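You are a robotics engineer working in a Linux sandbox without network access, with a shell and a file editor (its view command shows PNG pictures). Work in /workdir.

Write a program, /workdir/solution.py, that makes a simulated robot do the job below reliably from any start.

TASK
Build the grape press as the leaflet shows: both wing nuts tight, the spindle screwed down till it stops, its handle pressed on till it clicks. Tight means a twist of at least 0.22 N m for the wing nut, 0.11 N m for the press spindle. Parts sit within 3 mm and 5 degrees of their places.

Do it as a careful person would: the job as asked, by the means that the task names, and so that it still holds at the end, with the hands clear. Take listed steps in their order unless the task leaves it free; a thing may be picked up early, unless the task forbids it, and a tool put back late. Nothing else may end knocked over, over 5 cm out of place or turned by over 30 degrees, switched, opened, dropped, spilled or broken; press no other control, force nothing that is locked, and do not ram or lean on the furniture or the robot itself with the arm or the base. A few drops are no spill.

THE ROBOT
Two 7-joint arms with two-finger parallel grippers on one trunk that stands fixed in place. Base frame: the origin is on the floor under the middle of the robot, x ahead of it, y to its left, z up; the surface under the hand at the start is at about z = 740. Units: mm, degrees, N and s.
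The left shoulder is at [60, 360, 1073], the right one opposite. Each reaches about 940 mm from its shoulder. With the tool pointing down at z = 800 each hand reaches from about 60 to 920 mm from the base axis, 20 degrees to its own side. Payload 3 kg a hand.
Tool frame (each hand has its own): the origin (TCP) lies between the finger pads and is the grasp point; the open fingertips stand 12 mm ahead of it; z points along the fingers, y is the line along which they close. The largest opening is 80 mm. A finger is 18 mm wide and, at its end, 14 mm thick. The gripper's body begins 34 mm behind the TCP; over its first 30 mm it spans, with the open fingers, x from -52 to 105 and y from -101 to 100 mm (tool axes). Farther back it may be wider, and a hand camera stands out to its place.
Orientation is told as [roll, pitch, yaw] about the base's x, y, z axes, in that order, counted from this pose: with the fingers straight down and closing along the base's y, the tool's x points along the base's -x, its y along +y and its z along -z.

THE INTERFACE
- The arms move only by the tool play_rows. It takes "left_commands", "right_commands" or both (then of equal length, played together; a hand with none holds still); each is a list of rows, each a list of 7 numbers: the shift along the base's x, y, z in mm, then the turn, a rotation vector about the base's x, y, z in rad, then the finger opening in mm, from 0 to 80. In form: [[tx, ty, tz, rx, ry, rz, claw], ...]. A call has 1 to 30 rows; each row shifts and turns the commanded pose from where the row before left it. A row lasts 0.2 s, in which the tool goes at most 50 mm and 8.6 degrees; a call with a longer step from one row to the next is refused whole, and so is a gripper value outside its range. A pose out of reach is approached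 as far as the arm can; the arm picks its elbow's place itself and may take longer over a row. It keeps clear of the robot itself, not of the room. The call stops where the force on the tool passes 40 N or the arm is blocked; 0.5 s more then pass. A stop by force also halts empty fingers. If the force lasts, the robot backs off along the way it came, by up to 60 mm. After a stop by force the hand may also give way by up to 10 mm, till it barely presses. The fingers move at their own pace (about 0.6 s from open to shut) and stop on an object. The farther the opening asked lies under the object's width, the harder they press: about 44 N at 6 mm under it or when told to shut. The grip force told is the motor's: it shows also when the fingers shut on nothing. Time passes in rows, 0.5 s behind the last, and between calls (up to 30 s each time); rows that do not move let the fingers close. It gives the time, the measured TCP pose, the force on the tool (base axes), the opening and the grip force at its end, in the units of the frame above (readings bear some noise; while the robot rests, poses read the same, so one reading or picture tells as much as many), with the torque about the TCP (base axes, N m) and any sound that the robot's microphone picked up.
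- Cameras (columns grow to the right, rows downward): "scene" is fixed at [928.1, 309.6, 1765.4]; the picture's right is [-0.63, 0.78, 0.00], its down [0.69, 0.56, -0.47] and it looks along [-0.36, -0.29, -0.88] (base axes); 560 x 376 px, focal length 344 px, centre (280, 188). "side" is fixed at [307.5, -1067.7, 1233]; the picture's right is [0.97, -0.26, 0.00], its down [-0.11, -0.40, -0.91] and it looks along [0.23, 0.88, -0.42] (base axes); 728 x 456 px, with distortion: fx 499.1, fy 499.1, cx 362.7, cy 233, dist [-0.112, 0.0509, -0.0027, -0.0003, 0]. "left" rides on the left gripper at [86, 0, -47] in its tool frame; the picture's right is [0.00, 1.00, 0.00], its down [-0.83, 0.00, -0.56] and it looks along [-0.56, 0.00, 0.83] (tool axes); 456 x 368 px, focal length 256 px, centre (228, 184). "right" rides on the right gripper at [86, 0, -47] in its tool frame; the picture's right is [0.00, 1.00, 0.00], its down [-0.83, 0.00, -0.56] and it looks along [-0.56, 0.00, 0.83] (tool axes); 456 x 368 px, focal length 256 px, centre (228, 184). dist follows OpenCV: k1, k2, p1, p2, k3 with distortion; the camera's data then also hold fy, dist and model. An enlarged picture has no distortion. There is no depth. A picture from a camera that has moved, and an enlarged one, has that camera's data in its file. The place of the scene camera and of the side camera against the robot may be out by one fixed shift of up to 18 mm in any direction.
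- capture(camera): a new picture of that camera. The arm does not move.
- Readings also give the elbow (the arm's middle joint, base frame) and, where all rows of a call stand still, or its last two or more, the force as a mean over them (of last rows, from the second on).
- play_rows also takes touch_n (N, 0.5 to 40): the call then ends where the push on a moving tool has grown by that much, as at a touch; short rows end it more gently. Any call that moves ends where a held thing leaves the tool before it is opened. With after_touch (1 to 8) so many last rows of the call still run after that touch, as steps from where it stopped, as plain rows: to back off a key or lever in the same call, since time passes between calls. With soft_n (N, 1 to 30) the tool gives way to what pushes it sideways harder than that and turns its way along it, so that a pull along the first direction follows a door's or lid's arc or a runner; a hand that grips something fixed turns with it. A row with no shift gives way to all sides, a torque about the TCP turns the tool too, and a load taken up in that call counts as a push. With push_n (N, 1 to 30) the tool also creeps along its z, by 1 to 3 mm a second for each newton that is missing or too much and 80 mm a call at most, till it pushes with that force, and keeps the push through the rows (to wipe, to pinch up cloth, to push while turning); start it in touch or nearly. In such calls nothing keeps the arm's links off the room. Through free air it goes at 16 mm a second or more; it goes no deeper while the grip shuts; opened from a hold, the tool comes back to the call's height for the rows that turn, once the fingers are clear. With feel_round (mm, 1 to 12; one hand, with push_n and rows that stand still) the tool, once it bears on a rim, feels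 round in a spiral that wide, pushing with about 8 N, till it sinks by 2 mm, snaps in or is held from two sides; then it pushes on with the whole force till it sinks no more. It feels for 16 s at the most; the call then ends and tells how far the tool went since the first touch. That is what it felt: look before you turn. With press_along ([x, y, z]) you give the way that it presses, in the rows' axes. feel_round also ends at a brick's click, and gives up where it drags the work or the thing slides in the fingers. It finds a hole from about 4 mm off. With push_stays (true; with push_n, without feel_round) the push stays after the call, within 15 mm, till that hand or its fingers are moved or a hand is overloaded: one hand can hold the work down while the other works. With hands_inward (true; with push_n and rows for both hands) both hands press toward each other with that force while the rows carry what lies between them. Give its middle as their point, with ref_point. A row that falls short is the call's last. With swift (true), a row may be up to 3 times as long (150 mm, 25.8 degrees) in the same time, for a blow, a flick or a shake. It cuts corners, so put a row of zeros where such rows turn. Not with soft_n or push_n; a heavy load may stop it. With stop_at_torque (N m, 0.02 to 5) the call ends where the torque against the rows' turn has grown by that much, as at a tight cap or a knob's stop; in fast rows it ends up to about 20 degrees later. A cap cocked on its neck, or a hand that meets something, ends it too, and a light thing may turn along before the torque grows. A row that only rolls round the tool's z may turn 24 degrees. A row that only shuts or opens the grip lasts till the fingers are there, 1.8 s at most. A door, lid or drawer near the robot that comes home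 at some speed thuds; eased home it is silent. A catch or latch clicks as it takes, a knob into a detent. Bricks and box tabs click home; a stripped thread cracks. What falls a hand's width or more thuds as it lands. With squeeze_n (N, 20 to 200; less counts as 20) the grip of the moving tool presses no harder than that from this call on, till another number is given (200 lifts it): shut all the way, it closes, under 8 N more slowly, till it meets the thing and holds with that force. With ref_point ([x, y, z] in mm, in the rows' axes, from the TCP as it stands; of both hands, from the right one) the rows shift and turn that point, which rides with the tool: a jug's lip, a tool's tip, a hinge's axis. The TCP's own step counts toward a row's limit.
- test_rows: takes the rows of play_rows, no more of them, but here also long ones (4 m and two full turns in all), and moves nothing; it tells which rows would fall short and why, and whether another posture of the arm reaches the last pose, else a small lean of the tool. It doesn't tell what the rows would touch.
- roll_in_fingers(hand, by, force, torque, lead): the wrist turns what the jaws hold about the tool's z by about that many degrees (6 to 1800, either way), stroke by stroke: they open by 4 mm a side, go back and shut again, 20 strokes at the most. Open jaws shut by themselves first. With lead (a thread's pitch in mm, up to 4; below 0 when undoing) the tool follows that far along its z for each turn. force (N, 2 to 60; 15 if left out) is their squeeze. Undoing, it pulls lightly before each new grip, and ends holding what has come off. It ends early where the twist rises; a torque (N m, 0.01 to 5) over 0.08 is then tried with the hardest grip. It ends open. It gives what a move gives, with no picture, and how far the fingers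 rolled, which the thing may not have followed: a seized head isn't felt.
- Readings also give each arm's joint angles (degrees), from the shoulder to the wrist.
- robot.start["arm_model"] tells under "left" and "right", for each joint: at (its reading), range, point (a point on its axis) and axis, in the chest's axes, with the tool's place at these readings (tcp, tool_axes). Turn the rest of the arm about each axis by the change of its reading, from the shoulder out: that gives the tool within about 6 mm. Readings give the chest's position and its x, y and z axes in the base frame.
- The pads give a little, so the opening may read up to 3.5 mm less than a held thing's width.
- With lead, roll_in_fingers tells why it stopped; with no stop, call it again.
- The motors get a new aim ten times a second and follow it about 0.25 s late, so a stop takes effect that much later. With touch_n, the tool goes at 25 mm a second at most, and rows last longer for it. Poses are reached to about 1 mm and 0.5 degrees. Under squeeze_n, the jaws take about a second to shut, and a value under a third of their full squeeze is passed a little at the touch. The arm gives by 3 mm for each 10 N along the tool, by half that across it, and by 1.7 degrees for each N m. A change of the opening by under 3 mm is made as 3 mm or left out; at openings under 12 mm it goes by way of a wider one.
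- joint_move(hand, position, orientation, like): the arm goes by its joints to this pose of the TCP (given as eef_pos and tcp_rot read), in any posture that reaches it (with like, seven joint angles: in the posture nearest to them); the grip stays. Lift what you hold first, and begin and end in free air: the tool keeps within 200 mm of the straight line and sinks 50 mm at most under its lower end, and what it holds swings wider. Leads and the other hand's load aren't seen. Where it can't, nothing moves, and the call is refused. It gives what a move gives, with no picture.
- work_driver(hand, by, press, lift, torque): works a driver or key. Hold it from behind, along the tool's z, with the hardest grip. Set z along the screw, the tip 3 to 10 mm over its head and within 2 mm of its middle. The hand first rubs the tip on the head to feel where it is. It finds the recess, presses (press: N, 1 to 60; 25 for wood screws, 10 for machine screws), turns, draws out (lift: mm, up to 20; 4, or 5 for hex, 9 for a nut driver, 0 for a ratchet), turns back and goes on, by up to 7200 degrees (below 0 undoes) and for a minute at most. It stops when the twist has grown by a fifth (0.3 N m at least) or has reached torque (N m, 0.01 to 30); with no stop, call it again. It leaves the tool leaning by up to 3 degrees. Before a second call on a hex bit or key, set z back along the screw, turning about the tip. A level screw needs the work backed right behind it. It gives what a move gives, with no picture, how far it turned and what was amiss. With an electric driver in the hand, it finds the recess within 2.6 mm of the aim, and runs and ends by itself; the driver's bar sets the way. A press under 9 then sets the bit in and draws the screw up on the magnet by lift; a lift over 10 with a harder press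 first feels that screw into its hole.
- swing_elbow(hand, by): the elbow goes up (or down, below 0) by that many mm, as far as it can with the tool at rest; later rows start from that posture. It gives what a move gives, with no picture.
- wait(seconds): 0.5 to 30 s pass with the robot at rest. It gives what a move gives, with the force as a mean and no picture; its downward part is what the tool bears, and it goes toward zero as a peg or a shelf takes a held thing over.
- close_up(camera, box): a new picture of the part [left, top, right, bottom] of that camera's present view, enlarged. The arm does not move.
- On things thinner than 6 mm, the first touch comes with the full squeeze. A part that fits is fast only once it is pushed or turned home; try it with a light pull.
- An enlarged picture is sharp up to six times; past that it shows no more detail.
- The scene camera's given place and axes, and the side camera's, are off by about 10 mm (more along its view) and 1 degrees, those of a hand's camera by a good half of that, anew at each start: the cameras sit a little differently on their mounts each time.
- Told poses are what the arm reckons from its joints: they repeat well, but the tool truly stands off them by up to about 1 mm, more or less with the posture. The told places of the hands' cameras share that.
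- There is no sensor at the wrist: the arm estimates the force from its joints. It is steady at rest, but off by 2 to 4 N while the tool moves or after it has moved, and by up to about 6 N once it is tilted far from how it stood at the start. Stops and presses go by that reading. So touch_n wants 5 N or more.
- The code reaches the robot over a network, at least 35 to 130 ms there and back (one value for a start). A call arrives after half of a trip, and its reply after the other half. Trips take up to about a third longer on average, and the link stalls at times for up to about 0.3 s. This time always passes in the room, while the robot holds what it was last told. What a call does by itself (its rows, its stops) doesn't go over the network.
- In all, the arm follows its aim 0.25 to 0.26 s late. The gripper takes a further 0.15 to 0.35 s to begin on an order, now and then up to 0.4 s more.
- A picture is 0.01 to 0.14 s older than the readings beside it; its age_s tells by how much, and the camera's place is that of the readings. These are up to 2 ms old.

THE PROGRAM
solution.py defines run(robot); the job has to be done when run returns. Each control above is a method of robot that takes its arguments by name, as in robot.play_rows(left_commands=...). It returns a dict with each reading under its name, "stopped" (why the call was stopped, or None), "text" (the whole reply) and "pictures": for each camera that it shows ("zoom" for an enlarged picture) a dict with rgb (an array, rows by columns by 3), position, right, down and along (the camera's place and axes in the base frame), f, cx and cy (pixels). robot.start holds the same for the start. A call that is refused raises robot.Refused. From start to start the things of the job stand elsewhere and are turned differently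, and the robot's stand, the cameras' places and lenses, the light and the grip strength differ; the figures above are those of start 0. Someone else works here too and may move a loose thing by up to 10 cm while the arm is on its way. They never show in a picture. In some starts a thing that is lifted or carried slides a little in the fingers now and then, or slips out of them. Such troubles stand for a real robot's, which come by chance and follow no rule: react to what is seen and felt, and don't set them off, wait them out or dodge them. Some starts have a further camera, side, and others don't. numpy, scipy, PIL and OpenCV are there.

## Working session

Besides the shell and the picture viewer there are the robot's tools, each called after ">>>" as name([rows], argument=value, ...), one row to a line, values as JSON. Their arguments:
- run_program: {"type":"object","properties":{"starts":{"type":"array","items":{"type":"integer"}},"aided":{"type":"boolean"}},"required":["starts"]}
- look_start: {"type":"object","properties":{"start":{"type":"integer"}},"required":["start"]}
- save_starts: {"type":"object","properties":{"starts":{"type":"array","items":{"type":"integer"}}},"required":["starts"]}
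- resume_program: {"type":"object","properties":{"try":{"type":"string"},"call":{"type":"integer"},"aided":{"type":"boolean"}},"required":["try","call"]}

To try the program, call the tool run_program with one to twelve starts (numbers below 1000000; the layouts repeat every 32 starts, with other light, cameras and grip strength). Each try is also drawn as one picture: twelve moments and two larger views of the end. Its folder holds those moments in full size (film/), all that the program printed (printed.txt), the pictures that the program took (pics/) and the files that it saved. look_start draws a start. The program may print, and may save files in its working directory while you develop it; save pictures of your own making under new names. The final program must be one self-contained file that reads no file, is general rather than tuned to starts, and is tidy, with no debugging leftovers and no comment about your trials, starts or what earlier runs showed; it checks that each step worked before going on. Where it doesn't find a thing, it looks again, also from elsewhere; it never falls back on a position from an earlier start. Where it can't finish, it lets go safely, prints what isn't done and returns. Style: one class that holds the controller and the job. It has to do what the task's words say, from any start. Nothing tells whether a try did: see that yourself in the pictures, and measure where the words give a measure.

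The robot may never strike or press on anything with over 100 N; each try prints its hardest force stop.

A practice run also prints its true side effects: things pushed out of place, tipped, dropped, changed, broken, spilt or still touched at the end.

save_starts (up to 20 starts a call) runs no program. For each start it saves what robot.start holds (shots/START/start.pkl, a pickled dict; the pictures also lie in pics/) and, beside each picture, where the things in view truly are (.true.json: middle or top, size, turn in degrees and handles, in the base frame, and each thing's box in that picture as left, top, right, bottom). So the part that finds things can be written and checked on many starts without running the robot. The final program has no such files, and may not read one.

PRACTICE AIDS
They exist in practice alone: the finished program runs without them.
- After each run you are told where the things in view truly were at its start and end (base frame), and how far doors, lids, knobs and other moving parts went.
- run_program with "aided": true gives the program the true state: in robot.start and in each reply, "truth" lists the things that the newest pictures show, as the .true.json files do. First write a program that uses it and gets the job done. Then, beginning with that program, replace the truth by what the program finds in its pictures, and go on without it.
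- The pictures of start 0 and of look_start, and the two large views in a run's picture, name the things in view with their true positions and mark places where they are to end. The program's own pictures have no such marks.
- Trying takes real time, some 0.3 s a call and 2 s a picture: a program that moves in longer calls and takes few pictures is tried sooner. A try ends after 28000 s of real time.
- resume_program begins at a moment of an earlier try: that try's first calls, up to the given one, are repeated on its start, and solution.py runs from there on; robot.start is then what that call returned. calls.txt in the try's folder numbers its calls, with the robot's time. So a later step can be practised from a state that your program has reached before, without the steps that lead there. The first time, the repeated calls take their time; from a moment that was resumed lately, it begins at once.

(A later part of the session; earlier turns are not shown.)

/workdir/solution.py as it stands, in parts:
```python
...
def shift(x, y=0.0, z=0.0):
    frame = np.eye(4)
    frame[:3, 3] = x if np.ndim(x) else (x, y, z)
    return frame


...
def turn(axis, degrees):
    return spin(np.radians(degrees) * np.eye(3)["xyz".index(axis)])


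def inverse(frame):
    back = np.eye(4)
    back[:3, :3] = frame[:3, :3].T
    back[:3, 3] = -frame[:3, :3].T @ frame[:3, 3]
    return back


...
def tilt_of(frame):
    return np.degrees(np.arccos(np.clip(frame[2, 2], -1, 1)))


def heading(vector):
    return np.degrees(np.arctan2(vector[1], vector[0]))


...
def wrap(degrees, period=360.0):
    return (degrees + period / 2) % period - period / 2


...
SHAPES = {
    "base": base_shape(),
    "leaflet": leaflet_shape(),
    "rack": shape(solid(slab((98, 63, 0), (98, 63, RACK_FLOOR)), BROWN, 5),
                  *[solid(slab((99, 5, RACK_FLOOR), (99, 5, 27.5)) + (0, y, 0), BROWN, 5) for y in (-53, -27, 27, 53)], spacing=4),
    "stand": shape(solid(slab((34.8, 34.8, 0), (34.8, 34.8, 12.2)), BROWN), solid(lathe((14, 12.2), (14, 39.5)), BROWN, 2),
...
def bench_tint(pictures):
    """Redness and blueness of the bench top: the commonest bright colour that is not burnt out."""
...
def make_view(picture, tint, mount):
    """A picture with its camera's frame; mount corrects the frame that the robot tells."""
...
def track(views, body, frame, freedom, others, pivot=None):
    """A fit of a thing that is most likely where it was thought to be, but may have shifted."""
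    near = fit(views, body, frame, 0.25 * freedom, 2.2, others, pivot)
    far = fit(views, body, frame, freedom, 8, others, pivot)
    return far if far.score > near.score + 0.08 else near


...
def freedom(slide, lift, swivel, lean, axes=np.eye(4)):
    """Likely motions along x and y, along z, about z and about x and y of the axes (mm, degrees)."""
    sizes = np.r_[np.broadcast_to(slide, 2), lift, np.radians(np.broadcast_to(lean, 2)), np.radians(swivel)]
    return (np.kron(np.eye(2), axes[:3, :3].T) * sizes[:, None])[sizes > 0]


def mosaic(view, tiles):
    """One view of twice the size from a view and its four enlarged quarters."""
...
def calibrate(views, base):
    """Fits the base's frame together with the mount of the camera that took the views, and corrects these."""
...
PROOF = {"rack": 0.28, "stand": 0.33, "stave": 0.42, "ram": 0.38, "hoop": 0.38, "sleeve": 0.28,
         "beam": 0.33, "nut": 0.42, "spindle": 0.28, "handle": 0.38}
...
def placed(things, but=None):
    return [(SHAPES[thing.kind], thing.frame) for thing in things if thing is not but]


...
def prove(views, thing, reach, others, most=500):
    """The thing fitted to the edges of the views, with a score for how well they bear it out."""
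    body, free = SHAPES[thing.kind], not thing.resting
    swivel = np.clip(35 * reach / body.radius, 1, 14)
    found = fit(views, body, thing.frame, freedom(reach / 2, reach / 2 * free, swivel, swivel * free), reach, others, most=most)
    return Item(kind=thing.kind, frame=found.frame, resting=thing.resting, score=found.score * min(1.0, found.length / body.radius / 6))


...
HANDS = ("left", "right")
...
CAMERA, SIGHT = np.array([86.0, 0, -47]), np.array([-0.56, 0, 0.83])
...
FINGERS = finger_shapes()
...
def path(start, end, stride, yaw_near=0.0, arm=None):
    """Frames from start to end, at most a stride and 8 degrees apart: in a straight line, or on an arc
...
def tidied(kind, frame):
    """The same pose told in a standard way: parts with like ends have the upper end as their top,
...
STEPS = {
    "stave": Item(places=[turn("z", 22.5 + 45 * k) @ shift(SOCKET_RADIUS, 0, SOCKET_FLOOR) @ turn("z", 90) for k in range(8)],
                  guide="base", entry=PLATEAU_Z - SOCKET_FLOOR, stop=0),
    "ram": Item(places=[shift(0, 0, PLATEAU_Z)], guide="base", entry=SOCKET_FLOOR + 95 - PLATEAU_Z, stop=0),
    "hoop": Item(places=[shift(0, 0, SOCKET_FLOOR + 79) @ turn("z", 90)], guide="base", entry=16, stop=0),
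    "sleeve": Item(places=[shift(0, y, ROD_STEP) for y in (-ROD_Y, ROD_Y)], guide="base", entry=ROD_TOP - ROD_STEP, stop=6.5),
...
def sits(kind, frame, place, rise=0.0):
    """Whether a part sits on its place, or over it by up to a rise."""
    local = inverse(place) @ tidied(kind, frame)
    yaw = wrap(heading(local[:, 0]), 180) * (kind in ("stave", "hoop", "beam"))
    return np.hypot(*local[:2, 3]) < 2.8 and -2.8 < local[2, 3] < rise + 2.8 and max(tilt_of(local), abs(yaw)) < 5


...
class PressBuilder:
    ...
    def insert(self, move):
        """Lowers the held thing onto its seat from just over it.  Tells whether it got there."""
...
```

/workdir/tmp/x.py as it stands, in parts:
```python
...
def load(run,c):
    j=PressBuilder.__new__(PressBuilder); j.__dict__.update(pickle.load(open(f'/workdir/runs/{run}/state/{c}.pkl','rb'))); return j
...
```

View /workdir/tmp/end129.png

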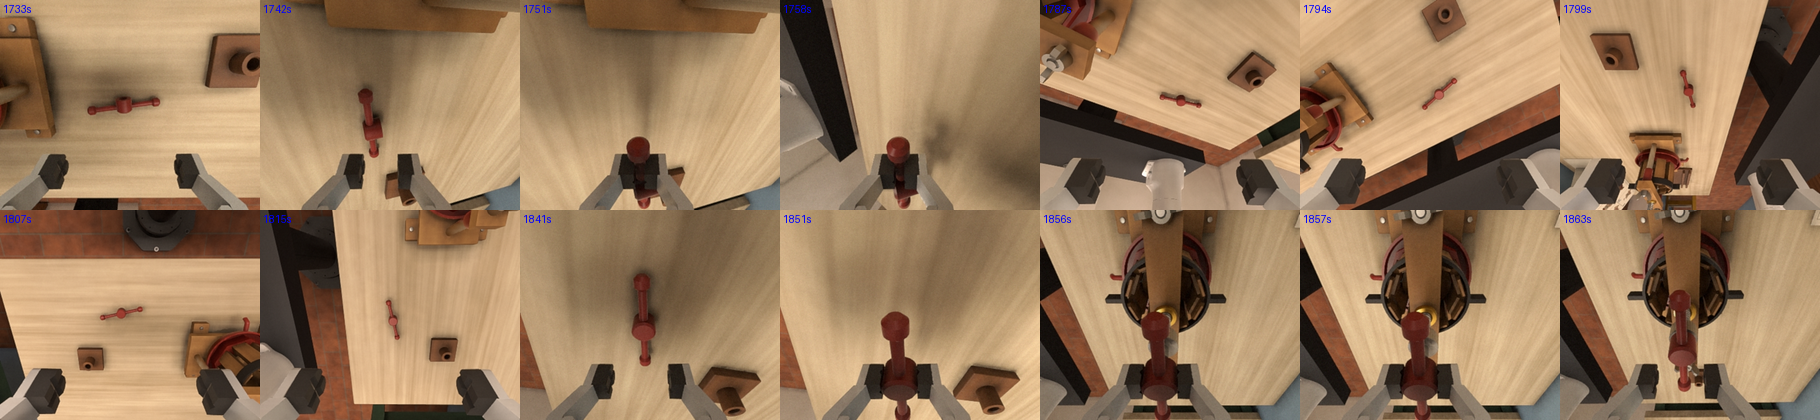

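View /workdir/tmp/all126.png

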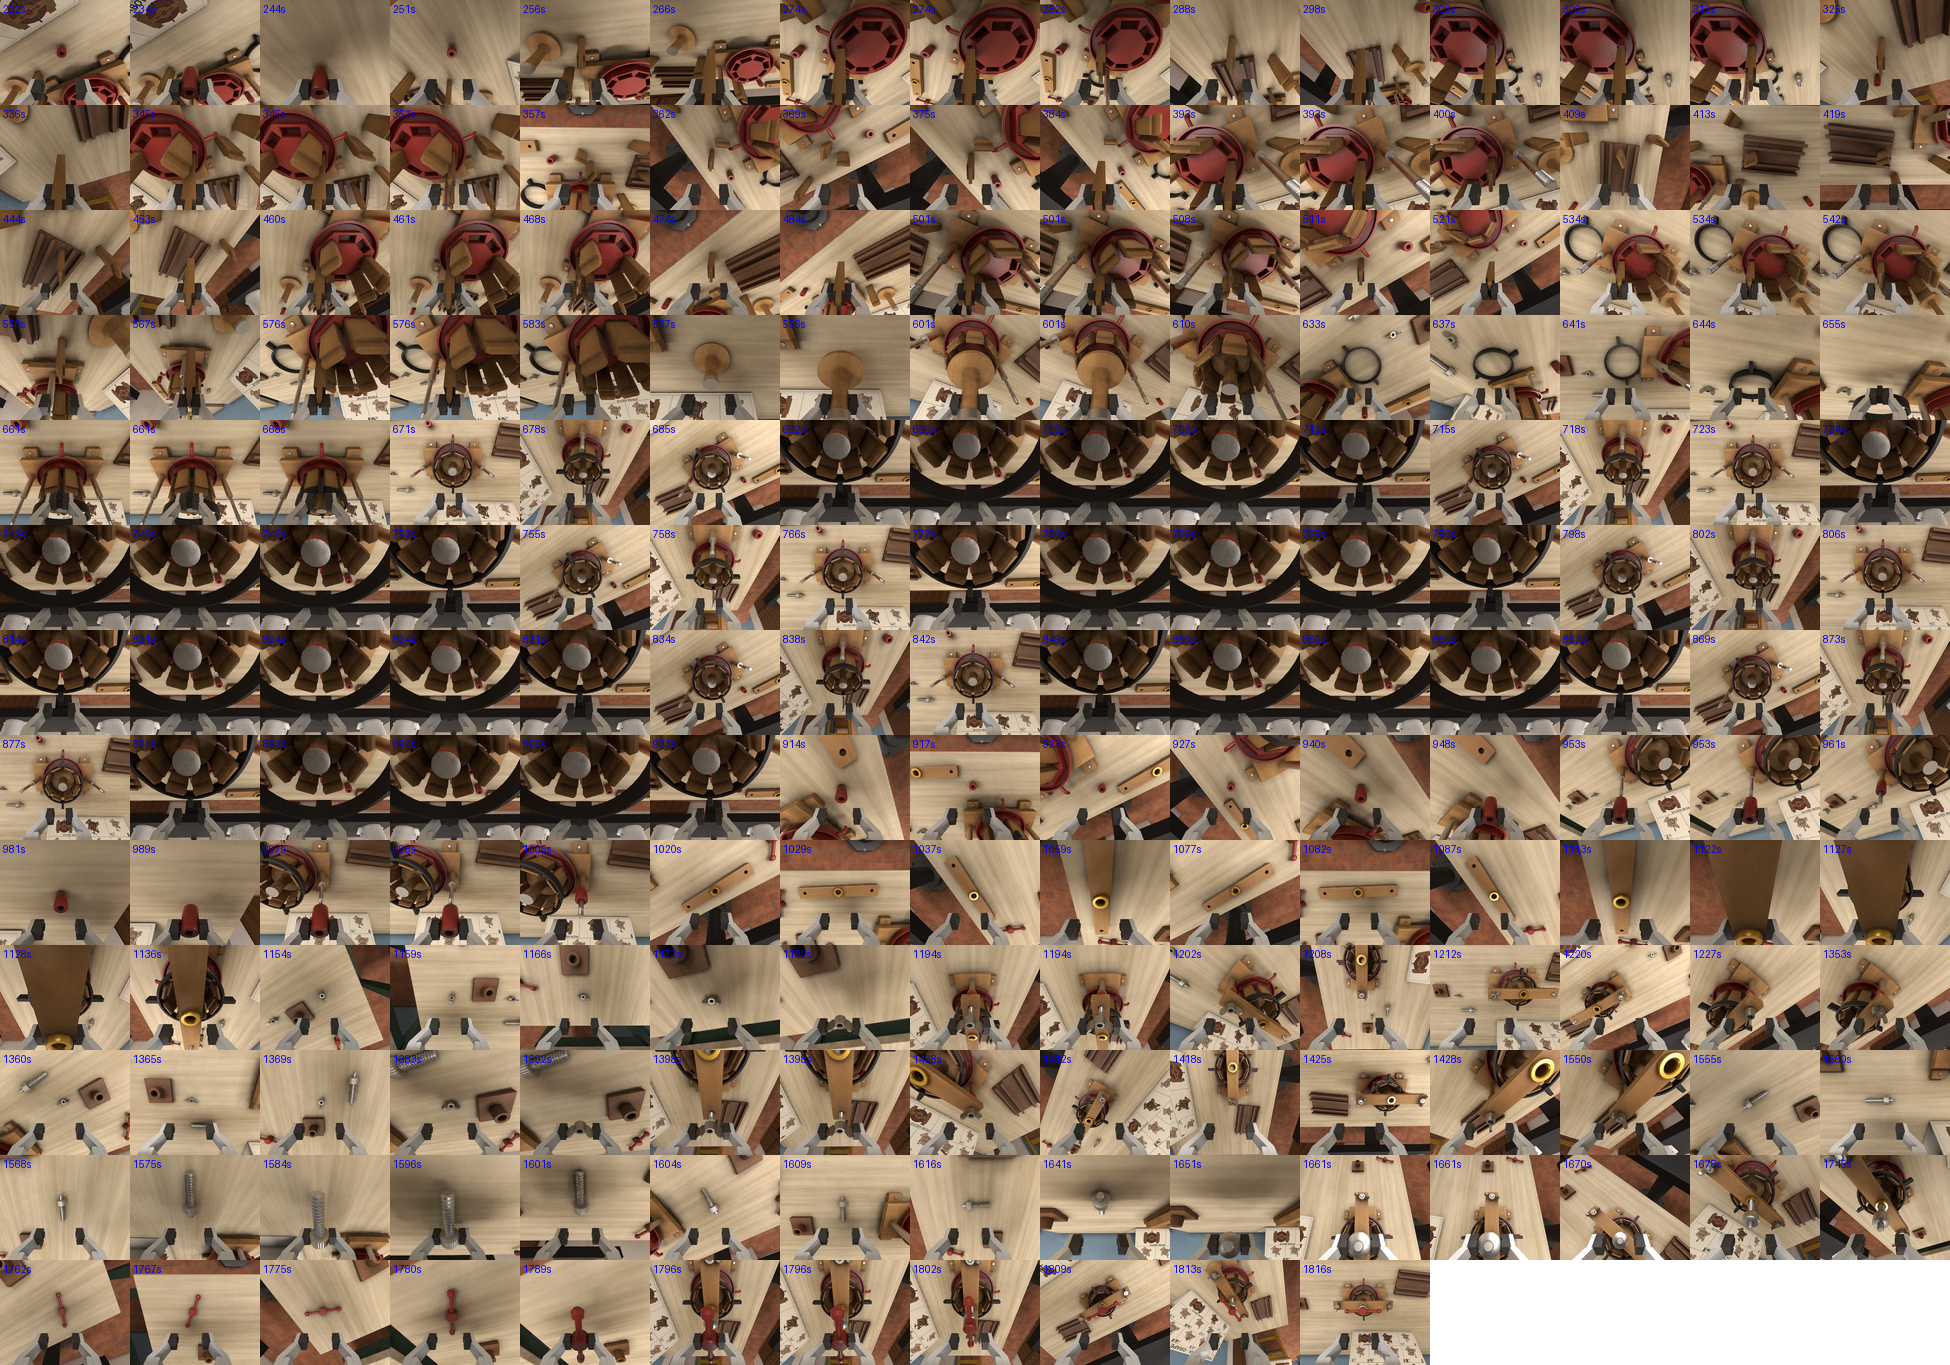

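```bash
cd /workdir && sed -n 200,266p solution.py; sed -n 710,756p solution.py; sed -n 1092,1104p solution.py; sed -n 1150,1194p solution.py; ls; ls tmp | head -100; cat dev.py | head -60; cat tmp/final.py
```

```text
    mouth = slab((8.3, 16.3, PLATEAU_Z))[[0, 1, 3, 2]] + (SOCKET_RADIUS, 0, 0)
    return shape(*pieces, *[outline(carry(turn("z", 22.5 + 45 * k), mouth), RED) for k in range(8)], spacing=4)


def hoop_shape():
    segment = lathe((55.8, 0), (55.8, 16), (60, 0), (60, 16), sides=30).reshape(4, 30, 3)[:, :2].reshape(-1, 3)
    pieces = [solid(carry(turn("z", 12 * k), segment), IRON, drawn=False) for k in range(30)]
    for radius, outward in ((59.9, 1), (55.8, -1)):
        for z, up in ((0.2, -1), (15.8, 1)):
            ring = lathe((radius, z), sides=96)
            edges = [edge_samples(a, b, (0, 0, up), outward * (a + b) * (1, 1, 0), 4)
                     for a, b in zip(ring, np.roll(ring, -1, axis=0))]
            pieces.append(Item(corners=None, paint=IRON, edges=np.vstack(edges)))
    return shape(*pieces, *[solid(slab((4, 11.8, 0.5), (4, 11.8, 15.2)) + (0, side * 70, 0), IRON, 2) for side in (-1, 1)])


def nut_shape():
    wing = [(7, 1.5), (13.7, 4.5), (19.1, 11.2), (19.1, 17.9), (15.1, 21.1), (10.8, 19), (6.5, 11)]
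    return shape(solid(lathe((9, 0), (7.5, 12)), STEEL, 1.5), outline(lathe((4.3, 12)), STEEL),
                 *[solid([(side * x, y, z) for x, z in wing for y in (-2, 2)], STEEL, 1.5) for side in (-1, 1)], spacing=2)


def handle_shape():
    pieces = [solid(lathe((12, 0), (12, 18), (10, 20)), RED, 2)]
    for side in (-1, 1):
        arm = shift(0, 0, 11.7) @ turn("y", 90 * side)
        pieces += [solid(carry(arm, lathe((3.8, 10), (3.8, 42))), RED, 2),
                   solid(carry(arm, lathe((3.8, 42), (7, 45), (7, 52), (3.8, 55))), RED, 2)]
    return shape(*pieces)


def leaflet_shape():
    sheet = carry(turn("y", 29), slab((0.6, 210, 0), (0.6, 210, 300)))
    behind = [(x, y, z) for x, z in ((2, 0), (190, 0), (147, 261)) for y in (-209, 209)]
    return shape(solid(sheet, PAPER, 10), solid(behind, PAPER, drawn=False), spacing=8)


SHAPES = {
    "base": base_shape(),
    "leaflet": leaflet_shape(),
    "rack": shape(solid(slab((98, 63, 0), (98, 63, RACK_FLOOR)), BROWN, 5),
                  *[solid(slab((99, 5, RACK_FLOOR), (99, 5, 27.5)) + (0, y, 0), BROWN, 5) for y in (-53, -27, 27, 53)], spacing=4),
    "stand": shape(solid(slab((34.8, 34.8, 0), (34.8, 34.8, 12.2)), BROWN), solid(lathe((14, 12.2), (14, 39.5)), BROWN, 2),
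                   outline(lathe((8.9, 39.5)), BROWN), outline(lathe((7.5, 38)), BROWN, wall=0.5, lift=1.5)),
    "stave": shape(solid(slab((13.6, 5.6, 0), (15, 7, 1.4), (15, 7, 79)), OAK, 2),
                   solid(slab((15, 3, 79), (15, 3, 90), (12, 1.4, 95)), OAK, 2)),
    "ram": shape(solid(lathe((39, 0), (41, 2), (41, 12), sides=40), OAK), solid(lathe((16, 12), (11, 22)), OAK),
                 solid(lathe((11, 22), (11, 74)), OAK), solid(lathe((12, 74), (12, 82)), STEEL)),
    "hoop": hoop_shape(),
    "sleeve": shape(solid(lathe((10.5, 0), (11.5, 1), (11.5, 35), (10.5, 36)), RED, 2), outline(lathe((5.8, 36)), RED),
                    outline(lathe((4.6, 34.8)), RED, wall=0.5, lift=1.2)),
    "beam": shape(solid(slab((116, 17, 0), (116, 17, 18)), OAK), solid(lathe((13.2, 18), (13.2, 24)), ANY),
                  outline(lathe((8.8, 24)), ANY), *[outline(lathe((4.7, 18)) + (x, 0, 0), ANY) for x in (-ROD_Y, ROD_Y)]),
    "nut": nut_shape(),
    "spindle": shape(solid(lathe((6.7, 0), (6.7, 58)), STEEL, 2), solid(lathe((13.5, 58), (13.5, 74)), STEEL, 2),
                     solid(lathe((5, 74), (5, 86)), STEEL, 2)),
    "handle": handle_shape(),
}
COUNTS = {"stave": 8, "sleeve": 2, "nut": 2}
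FIXTURES = ("base", "leaflet", "rack", "stand")


# Pictures.  Colours are judged against the bench top, so that light and colour cast drop out.

THIRDS = np.full(3, 1 / 3, np.float32)
BURNT = 252

        near[part] = depth_in(body, carry(inverse(thing.frame), points[part])) > -margin
    return near


def prove(views, thing, reach, others, most=500):
    """The thing fitted to the edges of the views, with a score for how well they bear it out."""
    body, free = SHAPES[thing.kind], not thing.resting
    swivel = np.clip(35 * reach / body.radius, 1, 14)
    found = fit(views, body, thing.frame, freedom(reach / 2, reach / 2 * free, swivel, swivel * free), reach, others, most=most)
    return Item(kind=thing.kind, frame=found.frame, resting=thing.resting, score=found.score * min(1.0, found.length / body.radius / 6))


def merit(thing):
    """The score, with credit for a plain rest and for explaining much, and less for lying in the bench or on its head."""
    body = SHAPES[thing.kind]
    sunk = max(0, BENCH_Z - 4 - carry(thing.frame, body.corners)[:, 2].min())
    upset = thing.kind in ("beam", "handle") and tilt_of(thing.frame) > 150
    return thing.score + 0.06 * thing.resting + 0.1 * np.log(body.radius) - 0.05 * sunk - 0.07 * upset


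def settled(thing):
    """The thing as it would rest on the bench, on the side that faces it most."""
    soles = probes_of(thing.kind).soles @ thing.frame[:3, :3].T
    frame = nudged(thing.frame, np.r_[0, 0, 0, np.cross(soles[soles[:, 2].argmin()], (0, 0, -1))], middle_of(thing))
    return Item(kind=thing.kind, frame=shift(0, 0, BENCH_Z - carry(frame, SHAPES[thing.kind].corners)[:, 2].min()) @ frame, resting=True)


def lookalikes(thing):
    """Other ways in which a thing could lie and look nearly the same."""
    def about(axis, height, angle=180):
        return shift(0, 0, height) @ turn(axis, angle) @ shift(0, 0, -height)

    changes = {"stave": [about("y", height) for height in (47.5, 39.5, 55.5)],
               "beam": [about("x", 9), *[shift(step) @ about("x", 9, angle) for step in (-14, -7, 7, 14) for angle in (0, 180)]],
               "nut": [turn("z", yaw) for yaw in range(30, 180, 30)],
               "spindle": [*[shift(0, 0, step) for step in (-6, -3, 3, 6)], *[about("y", -57, angle) for angle in (-10, -5, 5, 10)]],
               "handle": [about("x", 11.7)]}.get(thing.kind, [])
    others = [Item(kind=thing.kind, frame=thing.frame @ change, resting=False) for change in changes]
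    if thing.resting:
        propped = [Item(kind=thing.kind, frame=shift(0, 0, RACK_FLOOR * (thing.kind == "stave")) @ other.frame, resting=False)
                   for other in [thing, *others[:1]]]
        return [settled(other) for other in others] + propped
    rest = settled(thing)
    return others + [rest] * bool(gap_between(rest.frame, thing.frame) < 8)


def guesses_at(grid, kinds, seeds):


def tidied(kind, frame):
    """The same pose told in a standard way: parts with like ends have the upper end as their top,
    and round parts have their x axis level."""
    if kind in ("hoop", "sleeve") and frame[2, 2] < -0.1:
        frame = frame @ nudged(np.eye(4), np.radians([0, 0, 0, 0, 180, 0]), SHAPES[kind].middle)
    if kind in ALIKE:
        level = np.cross(frame[:3, 2], (0, 0, 1) if tilt_of(frame) > 20 else (0, -1, 0))
        frame = frame @ turn("z", heading(level @ frame[:3, :3]))
    return frame


        under, well_under = (tops[(aside < half).all(axis=1), 2].max(initial=0)
                             for half in ([(7, 16.5), (2, 10.5)] if pitch else [(11, 16.5), (5, 10.5)]))
        if well_under > under - 1:
            yield tool_frame((*spot[:2], under), yaw, pitch) @ shift(9 * np.sign(pitch), 0, -11.8)


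# The steps of the leaflet.  For each kind: its places on the base, the thing that it is laid to, how high
# over its place it first meets the press, and how high the straight way down ends.
BEAM_Z = ROD_STEP + 36
RAM_TOP = PLATEAU_Z + 83
STEPS = {
    "stave": Item(places=[turn("z", 22.5 + 45 * k) @ shift(SOCKET_RADIUS, 0, SOCKET_FLOOR) @ turn("z", 90) for k in range(8)],
                  guide="base", entry=PLATEAU_Z - SOCKET_FLOOR, stop=0),
    "ram": Item(places=[shift(0, 0, PLATEAU_Z)], guide="base", entry=SOCKET_FLOOR + 95 - PLATEAU_Z, stop=0),
    "hoop": Item(places=[shift(0, 0, SOCKET_FLOOR + 79) @ turn("z", 90)], guide="base", entry=16, stop=0),
    "sleeve": Item(places=[shift(0, y, ROD_STEP) for y in (-ROD_Y, ROD_Y)], guide="base", entry=ROD_TOP - ROD_STEP, stop=6.5),
    "beam": Item(places=[shift(0, 0, BEAM_Z) @ turn("z", 90)], guide="base", entry=ROD_TOP - BEAM_Z, stop=0),
    "nut": Item(places=[shift(0, y, BEAM_Z + 18) for y in (-ROD_Y, ROD_Y)], guide="base", entry=ROD_TOP - BEAM_Z - 18, stop=8),
    "spindle": Item(places=[shift(0, 0, RAM_TOP)], guide="beam", entry=BEAM_Z + 24 - RAM_TOP, stop=16.3),
    "handle": Item(places=[shift(0, 0, RAM_TOP + 74) @ turn("z", 90)], guide="beam", entry=12, stop=1.5),
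}
# A thread is started by this turn in the grip that brought the part.
FIRST_STROKE = 50
# For the parts that are screwed: the height, width and opening of the grip, the thread's pitch, the turn
# of a stroke, and the twist (N m) to end with.
THREADS = {"nut": Item(spot=16, width=18, opening=47, pitch=1.3, stroke=180, torque=0.55),
           "spindle": Item(spot=67, width=27, opening=38, pitch=4.0, stroke=250, torque=0.25)}
# The parts that are driven home once they are put on.
DRIVEN = (*THREADS, "handle")


def sits(kind, frame, place, rise=0.0):
    """Whether a part sits on its place, or over it by up to a rise."""
    local = inverse(place) @ tidied(kind, frame)
    yaw = wrap(heading(local[:, 0]), 180) * (kind in ("stave", "hoop", "beam"))
    return np.hypot(*local[:2, 3]) < 2.8 and -2.8 < local[2, 3] < rise + 2.8 and max(tilt_of(local), abs(yaw)) < 5


# Camera stops of the survey as (x, y, yaw) from the press base, for the left hand and mirrored for the right.
SURVEY = [(-250, 490, -40), (-250, 260, 0), (-60, 350, 0), (-10, 540, -90), (170, 440, -140), (130, 230, -175),
          (120, 260, -70), (30, 130, 55), (-220, 60, 50), (-150, 230, -80)]
# Views of the base that calibrate a camera: the hand's yaw from the arm's direction, its pitch and the distance.
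CALIBRATION = [(-180, 5, 330), (-115, 25, 290), (-45, 0, 340), (25, 15, 300), (90, 10, 330)]


__pycache__
data
dev.py
lib.py
pics
press.py
runs
shots
solution.py
src
start0
tmp
tools_mont.py
__pycache__
a.txt
all126.png
b.txt
before.py
before_a.png
before_b.png
beside.py
cal1.py
cal2.py
calib7.pkl
carve.py
clip.py
col.py
dbg.py
dbg2.py
det.py
det_a.txt
det_b.txt
dropper.py
dropper2.py
e1.py
e2.py
e31.py
e32.py
e33.py
e40.py
e41.py
ed.py
end038_hand.png
end129.png
fa.py
film038_122.png
film038_126.png
film038_129.png
final.py
hold.py
hold2.py
k.py
load7.py
loadS.py
m.png
m1.py
m2.png
m3.png
mount7_left.pkl
mount7_right.pkl
n41.py
n41b.py
n41c.py
nb.py
nb2.py
nb3.py
nb4.py
none49stave.pkl
none49stave.png
none56sleeve.pkl
none56sleeve.png
o1.txt
o2.txt
old033
p1.txt
p2.txt
p2b.txt
plan1.py
press028.py
r1.txt
r2.txt
reach.py
rel.py
replay.py
rests.py
seats.py
shapefit.py
sm.py
solution_033.py
solution_038.py
src_028
src_bak_030
src_bak_033
src_bak_036
src_bak_038
st.py
t1.py
t2.py
t3.py
t4.py
t5.py
t6.py
t7.py
tr.sh
unused.py
v1.py
why.py
wr.py
wrap.py
wrap_drop.py
x.py
x2.py
"""development helpers: builds press.py from src/, overlays, ortho pictures"""
import glob,os,sys,pickle,importlib
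import numpy as np,cv2
def build(out='/workdir/press.py'):
    s=''.join(open(f).read() for f in sorted(glob.glob('/workdir/src/*.py')))
    if not os.path.exists(out) or open(out).read()!=s: open(out,'w').write(s)
    return s
build()
sys.path.insert(0,'/workdir')
import press as P
from tools_mont import mont
def overlay(view,things,others=(),scale=2,color=(0,255,0),img=None):
    im=cv2.resize(np.uint8(np.minimum(view.rgb[...,::-1],255)),None,fx=scale,fy=scale,interpolation=cv2.INTER_CUBIC) if img is None else img
    for body,frame in things:
        s=P.visible_edges(view,body,frame,others,3000)
        for p,r in zip(s.pixels,s.rim):
            cv2.circle(im,tuple(np.round(((p+.5)*scale-.5)*8).astype(int).tolist()),6,color if r else (255,255,0),-1,cv2.LINE_AA,3)
    return im
def ortho(view,frame,half,res=0.25,grid=10):
    """picture on the xy plane of frame; x right, y up"""
    hx,hy=np.broadcast_to(half,2)
    X,Y=np.meshgrid(np.arange(-hx,hx+res/2,res),np.arange(hy,-hy-res/2,-res))
    uv,_=P.project(view,P.carry(frame,np.dstack([X,Y,0*X])))
    im=cv2.remap(view.rgb[...,::-1],uv.astype(np.float32),None,cv2.INTER_CUBIC).copy()
    o=im.copy()
    for x in np.arange(-(hx//grid)*grid,hx+1,grid):
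        c=int(round((x+hx)/res)); cv2.line(o,(c,0),(c,im.shape[0]),(255,255,0),1); cv2.putText(im,str(int(x)),(c+2,12),0,.35,(0,255,255),1)
    for y in np.arange(-(hy//grid)*grid,hy+1,grid):
        c=int(round((hy-y)/res)); cv2.line(o,(0,c),(im.shape[1],c),(255,255,0),1); cv2.putText(im,str(int(y)),(2,c-2),0,.35,(0,255,255),1)
    return cv2.addWeighted(im,.75,o,.25,0)
def show(T):
    return '(%.1f %.1f %.1f y%.1f t%.1f)'%(*T[:3,3],P.heading(T[:3,0]) if P.tilt_of(T)<45 else P.heading(T[:3,2]),P.tilt_of(T))
"""final.py: writes the self-contained solution.py"""
import glob,re
s=''.join(l for f in sorted(glob.glob('/workdir/src/*.py')) if 'z_dev' not in f for l in open(f) if not l.rstrip().endswith('#D'))
open('/workdir/solution.py','w').write(s.rstrip()+'\n'); print(s.count('\n'),'lines')
```

```bash
cd /workdir && cat tmp/replay.py | head -60; echo ------; cat tmp/wrap.py; echo ------; echo -----; ls src; cat src/*z_dev* | head -120; awk '$2>=655 && $2<=700' runs/038_start126/calls.txt | tr '\n' ';'; nproc
```

```text
"""replay.py RUN...: the first survey again, from the saved pictures"""
from loadS import *
import glob
OLD='-old' in sys.argv
if OLD: from press028 import *
ALL=[k for k in SHAPES if k not in('base','leaflet') for _ in range(COUNTS.get(k,1))]
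CAM=np.eye(4); CAM[:3,:3]=Rotation.from_matrix(np.array([[0,1,0],[-.83,0,-.56],[-.56,0,.83]]).T).as_matrix(); CAM[:3,3]=CAMERA
def pic(f):
    d=json.load(open(f[:-3]+'json')); d['rgb']=cv2.imread(f)[...,::-1].copy(); return d
def survey(run):
    d='/workdir/runs/'+run; L=open(d+'/log.txt').read().split('\n'); cal=[l for l in L if 'calibrated' in l]; last=int(cal[1].split()[0])
    mid=[float(x) for x in cal[0].split('(')[1].split()[:2]]
    F=[f for f in sorted(glob.glob(d+'/pics/*.png'),key=lambda f:int(f.split('/')[-1].split('_')[0])) if 0<int(f.split('/')[-1].split('_')[0])<=last]
    G=[]
    for f in F:
        k=f.split('_')[-1][:-4]
        if k=='zoom': G[-1][1].append(f)
        else: G.append((k,[f]))
    out=[];bases=[]; mounts={}
    for hand in HANDS:
        t0=pic(f'{d}/pics/000_{hand}.png'); tint=bench_tint([t0] if OLD else [t0['rgb']]); near=[];wide=[]; first=tint
        for h,fs in G:
            if h!=hand: continue
            V=[make_view(pic(f),tint,np.eye(4)) for f in fs]; tool=V[0].told@inverse(CAM)
            for v in V: v.screens=[(FINGERS[s],tool@shift(0,s*40,0)) for s in(-1,1)]
            if len(V)==5: wide.append(mosaic(V[0],V[1:]))
            elif len(V)==2: near+=V
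        tint=bench_tint(map(vars,wide)) if OLD else bench_tint([v.raw for v in wide])
        for v in near+wide: v.bench[1:]=tint
        r=calibrate(near+wide,shift(*mid,740)); bases.append(r); out+=wide+near[::2]
        print(' ',hand,first.round(3),tint.round(3),'%.2f'%r.score,end='')
    print()
    B=shift(*np.mean([b.frame[:2,3] for b in bases],0),740)@turn('z',np.mean([heading(b.frame[:,0]) for b in bases]))
    return out,B
if __name__=='__main__':
  for run in [a for a in sys.argv[1:] if a[0]!='-']:
    V,B=survey(run); n=int(run.split('start')[1]); t=time.time()
    T=truth(n) if os.path.exists(f'/workdir/shots/{n}') else []
    known=[Item(kind='base',frame=B)]; bench=b=bench_top(V,B)
    L=find_leaflet(V,B); known+=L
    F=find_things(V,ALL,known,bench,np.r_[b.min(0),BENCH_Z],np.r_[b.max(0),BENCH_Z+112])
    s=''.join('le:%.2f'%l.score for l in L); left=list(ALL)
    for f in F:
        left.remove(f.kind); c=[x for x in T if x.kind==f.kind]
        m=middle_of(f); x=min(c,key=lambda x:np.linalg.norm(x.centre-m),default=None)
        e=np.linalg.norm(x.centre-m) if x else 0; dt=abs(min(tilt_of(f.frame),180-tilt_of(f.frame))-x.tilt) if x else 0
        s+=' [%s%s %.2f e%.1f t%d/%d]'%(f.kind,'' if f.resting else '*',f.score,e,tilt_of(f.frame),x.tilt) if e>2.5 or dt>4 else ' %s:%.2f'%(f.kind[:2],f.score) if f.kind!='stave' or f.score<.55 else ''
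    print(run,'%.0fs'%(time.time()-t),(b-B[:2,3]).round().ravel(),s,'MISSING %s'%left if left else '',flush=True)
------
import sys,os; sys.path.insert(0,'/workdir')
os.environ['OMP_NUM_THREADS']='1'
from press import *
def run(robot):
    j=PressBuilder(robot)
    try: j.run()
    except Exception: j.note('CRASH '+traceback.format_exc()); print(traceback.format_exc()[-300:])
------
-----
a_geom.py
b_shapes.py
c_vision.py
d_detect.py
e_arm.py
f_plan.py
g_robot.py
h_job.py
i_handle.py
j_run.py
z_dev.py


import pickle, os, time, traceback  #D
def show(T): return '(%.1f %.1f %.1f y%.1f t%.1f)' % (*T[:3, 3], heading(T[:3, 0]) if tilt_of(T) < 45 else heading(T[:3, 2]), tilt_of(T))  #D
def delta(a, b, axes=None):  #D
    R = np.eye(3) if axes is None else axes[:3, :3]; p = a[:3, 3] if axes is None else axes[:3, 3]; D = b @ inverse(a)  #D
    return 'd[%.1f %.1f %.1f|%.1f %.1f %.1f]' % (*((carry(D, p) - p) @ R), *(np.degrees(rotvec_of(D)) @ R))  #D
def _note(self, s):  #D
    with open('log.txt', 'a') as f: f.write('%d %.0f %s\n' % (getattr(self, 'calls', 0), self.reading['clock'], s))  #D
def _trace(self, control, arguments, reply):  #D
    self.calls = getattr(self, 'calls', 0) + 1  #D
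    if control in ('capture', 'close_up'): return  #D
    a = {k: (len(v) if k.endswith('commands') else v) for k, v in arguments.items()}  #D
    with open('trace.txt', 'a') as f: f.write('%d %.1f %s %s | %s %s F%s T%s gap %s J%s | %s\n' % (self.calls, self.reading['clock'], control, a, self.read('eef_pos').tolist(), self.read('tcp_rot').tolist(), self.read('force').tolist(), self.read('ft_torque').tolist(), self.read('finger_gap'), self.read('joint angles').round().astype(int).tolist(), reply.get('stopped')))  #D
    with open('text.txt', 'a') as f: f.write('== %d\n%s\n' % (self.calls, '\n'.join(l for l in reply['text'].split('\n') if not l.startswith(('left_', 'right_', 'chest', 'clock')))))  #D
def _keep(self, name, views, *more):  #D
    os.makedirs('kept', exist_ok=True); pickle.dump((views, more, self.things()), open('kept/%d_%s.pkl' % (self.calls, name), 'wb'))  #D
def _save(self):  #D
    os.makedirs('state', exist_ok=True)  #D
    pickle.dump({k: v for k, v in vars(self).items() if k not in ('robot', 'mapped', 'reading')} | {'reading': {k: v for k, v in self.reading.items() if k != 'pictures'}, 'mapped': None}, open('state/%d.pkl' % self.calls, 'wb'))  #D
def resumed(robot, tr, call):  #D
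    j = PressBuilder.__new__(PressBuilder); j.__dict__.update(pickle.load(open(f'/workdir/runs/{tr}/state/{call}.pkl', 'rb'))); j.robot = robot; j.reading.update(robot.start); j.aim = getattr(j, 'aim', j.pose()); return j  #D
PressBuilder.note, PressBuilder.trace, PressBuilder.keep, PressBuilder.save = _note, _trace, _keep, _save  #D
498 655.3 s play_rows;499 655.3 s capture;500 655.4 s close_up;501 659.4 s play_rows;502 660.2 s play_rows;503 661.1 s play_rows;504 661.2 s capture;505 661.2 s close_up;506 661.4 s capture;507 662.2 s play_rows;508 664.4 s play_rows;509 665.2 s play_rows;510 666.3 s play_rows;511 667.9 s play_rows;512 668.0 s capture;513 668.0 s close_up;514 670.5 s play_rows;515 670.6 s capture;516 670.6 s close_up;517 674.7 s play_rows;518 675.4 s play_rows;519 676.7 s swing_elbow;520 678.1 s play_rows;521 678.1 s capture;522 678.2 s close_up;523 681.6 s play_rows;524 682.3 s play_rows;525 683.2 s swing_elbow;526 684.5 s play_rows;527 684.6 s capture;528 684.6 s close_up;529 688.0 s play_rows;530 689.2 s play_rows;531 690.0 s swing_elbow;532 691.8 s play_rows;533 691.8 s capture;534 694.2 s play_rows;535 695.5 s play_rows;536 697.8 s play_rows;537 699.2 s play_rows;538 699.2 s capture;2
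```

```bash
cd /workdir && cat > tmp/hoop126.py <<'E'
import sys,glob,os,re,json
sys.path.insert(0,'/workdir')
from solution import *
CAM=np.eye(4); CAM[:3,:3]=Rotation.from_matrix(np.array([[0,1,0],[-.83,0,-.56],[-.56,0,.83]]).T).as_matrix(); CAM[:3,3]=CAMERA
def pic(f):
    d=json.load(open(f[:-3]+'json')); d['rgb']=cv2.imread(f)[...,::-1].copy(); return d
d='/workdir/runs/038_start126'
L=[l.split() for l in open(d+'/calls.txt') if re.match(r'\d+ ',l)]
shots=[(int(l[0]),float(l[1])) for l in L if l[3] in('capture','close_up')]
F=sorted([f for f in glob.glob(d+'/pics/*.png') if not os.path.basename(f).startswith('000')],key=lambda f:int(os.path.basename(f).split('_')[0]))
G=[]
for (c,t),f in zip(shots,F):
    k=f.split('_')[-1][:-4]
    if k=='zoom': G[-1][2].append(f)
    else: G.append((k,t,[f]))
def views(fs,tint,mount,gap=80):
    V=[make_view(pic(f),tint,mount) for f in fs]; tool=V[0].told@inverse(CAM)
    for v in V: v.screens=[(FINGERS[s],tool@shift(0,s*gap/2,0)) for s in(-1,1)]
    return V
# rough base position from the calibration cameras' lines of sight
A=np.zeros((3,3));b=np.zeros(3)
for h,t,fs in G:
    if t<200 and len(fs)==2:
        p=pic(fs[1]); u=np.array(p['along']); P=np.eye(3)-np.outer(u,u); A+=P; b+=P@np.array(p['position'])
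mid=np.linalg.solve(A,b); print('mid',mid.round())
mounts,tints,bases={}, {}, []
for hand in HANDS:
    tint=bench_tint([pic(f'{d}/pics/000_{hand}.png')['rgb']]); near=[];wide=[]
    for h,t,fs in G:
        if h!=hand or t>200: continue
        V=views(fs,tint,np.eye(4))
        if len(V)==5: wide.append(mosaic(V[0],V[1:]))
        elif len(V)==2: near+=V
    tint=bench_tint([v.raw for v in wide])
    for v in near+wide: v.bench[1:]=tint
    r=calibrate(near+wide,shift(*mid[:2],740)); bases.append(r)
    mounts[hand]=inverse(wide[0].told)@wide[0].frame; tints[hand]=tint
    print(hand,len(near),len(wide),round(r.score,2),r.frame[:3,3].round(1),round(heading(r.frame[:,0]),1))
B=shift(*np.mean([b.frame[:2,3] for b in bases],0),740)@turn('z',np.mean([heading(b.frame[:,0]) for b in bases]))
import pickle; pickle.dump((G,mounts,tints,B),open('tmp/h126.pkl','wb'))
fixed=[Item(kind='base',frame=B)]+[Item(kind=k,frame=B@p) for k in('stave','ram') for p in STEPS[k].places]
place=B@STEPS['hoop'].places[0]; others=placed(fixed)
def tell(fr):
    l=inverse(place)@tidied('hoop',fr); return 'xyz %s tilt %.1f yaw %.1f sits %s'%(l[:3,3].round(1),tilt_of(l),wrap(heading(l[:,0]),180),sits('hoop',fr,place))
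def cv(t0):
    h,t,fs=min(G,key=lambda g:abs(g[1]-t0)); return views(fs,tints[h],mounts[h],20)[-1],h
for rel,ins in ((668,(671,678,685)),(712,(715,718,723)),(752,(755,758,766)),(796,(798,802,806)),(831,(834,838,842)),(867,(869,873,877)),(903,())):
    v,h=cv(rel); s=track([v],SHAPES['hoop'],place,freedom(3,3,3,3),others); print(rel,h,'one look %.2f'%s.score,tell(s.frame))
    if ins:
        V=[cv(t)[0] for t in ins]; th=Item(kind='hoop',frame=place,resting=False)
        for reach in(3,9):
            s=prove(V,th,reach,others); print('    three looks r%d %.2f'%(reach,s.score),tell(s.frame))
print(PROOF['hoop'])
E
time python tmp/hoop126.py
```

```text
mid [642. -12. 814.]
left 10 10 0.67 [ 6.375e+02 -2.000e-01  7.403e+02] 0.0
right 10 10 0.66 [638.6   0.  737.6] -0.1
668 right one look 0.68 xyz [ 1.1  0.5 -3.3] tilt 0.5 yaw 0.3 sits False
    three looks r3 0.62 xyz [ 0.9  0.3 -3.2] tilt 0.1 yaw 0.3 sits False
    three looks r9 0.62 xyz [ 0.9  0.3 -3.2] tilt 0.1 yaw 0.3 sits False
712 right one look 0.60 xyz [ 3.4  2.5 -4.5] tilt 3.3 yaw 3.1 sits False
    three looks r3 0.61 xyz [ 0.   0.6 -3.2] tilt 0.2 yaw -0.2 sits False
    three looks r9 0.60 xyz [ 0.   0.6 -3.2] tilt 0.2 yaw -0.2 sits False
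752 right one look 0.64 xyz [ 3.   2.5 -4.8] tilt 2.9 yaw 2.9 sits False
    three looks r3 0.61 xyz [-0.2  0.7 -3.3] tilt 0.1 yaw -0.2 sits False
    three looks r9 0.61 xyz [-0.2  0.7 -3.3] tilt 0.1 yaw -0.2 sits False
796 right one look 0.62 xyz [ 3.9  2.1 -4.9] tilt 2.7 yaw 2.9 sits False
    three looks r3 0.62 xyz [ 0.9  0.3 -3.3] tilt 0.1 yaw -0.1 sits False
    three looks r9 0.62 xyz [ 1.   0.3 -3.3] tilt 0.1 yaw -0.1 sits False
831 right one look 0.62 xyz [ 4.2  3.  -4.6] tilt 2.6 yaw 2.3 sits False
    three looks r3 0.61 xyz [ 1.3  0.5 -3.1] tilt 0.1 yaw 0.2 sits False
    three looks r9 0.61 xyz [ 1.3  0.5 -3.1] tilt 0.1 yaw 0.2 sits False
867 right one look 0.61 xyz [ 3.   2.  -5.2] tilt 1.9 yaw 2.2 sits False
    three looks r3 0.60 xyz [ 0.3  0.1 -3.1] tilt 0.1 yaw -0.0 sits False
    three looks r9 0.60 xyz [ 0.3  0.1 -3.1] tilt 0.1 yaw -0.0 sits False
903 right one look 0.56 xyz [ 0.3 -0.2 -1.9] tilt 0.2 yaw -0.3 sits True
0.38
real	0m6.181s
user	0m9.237s
sys	0m0.108s
```

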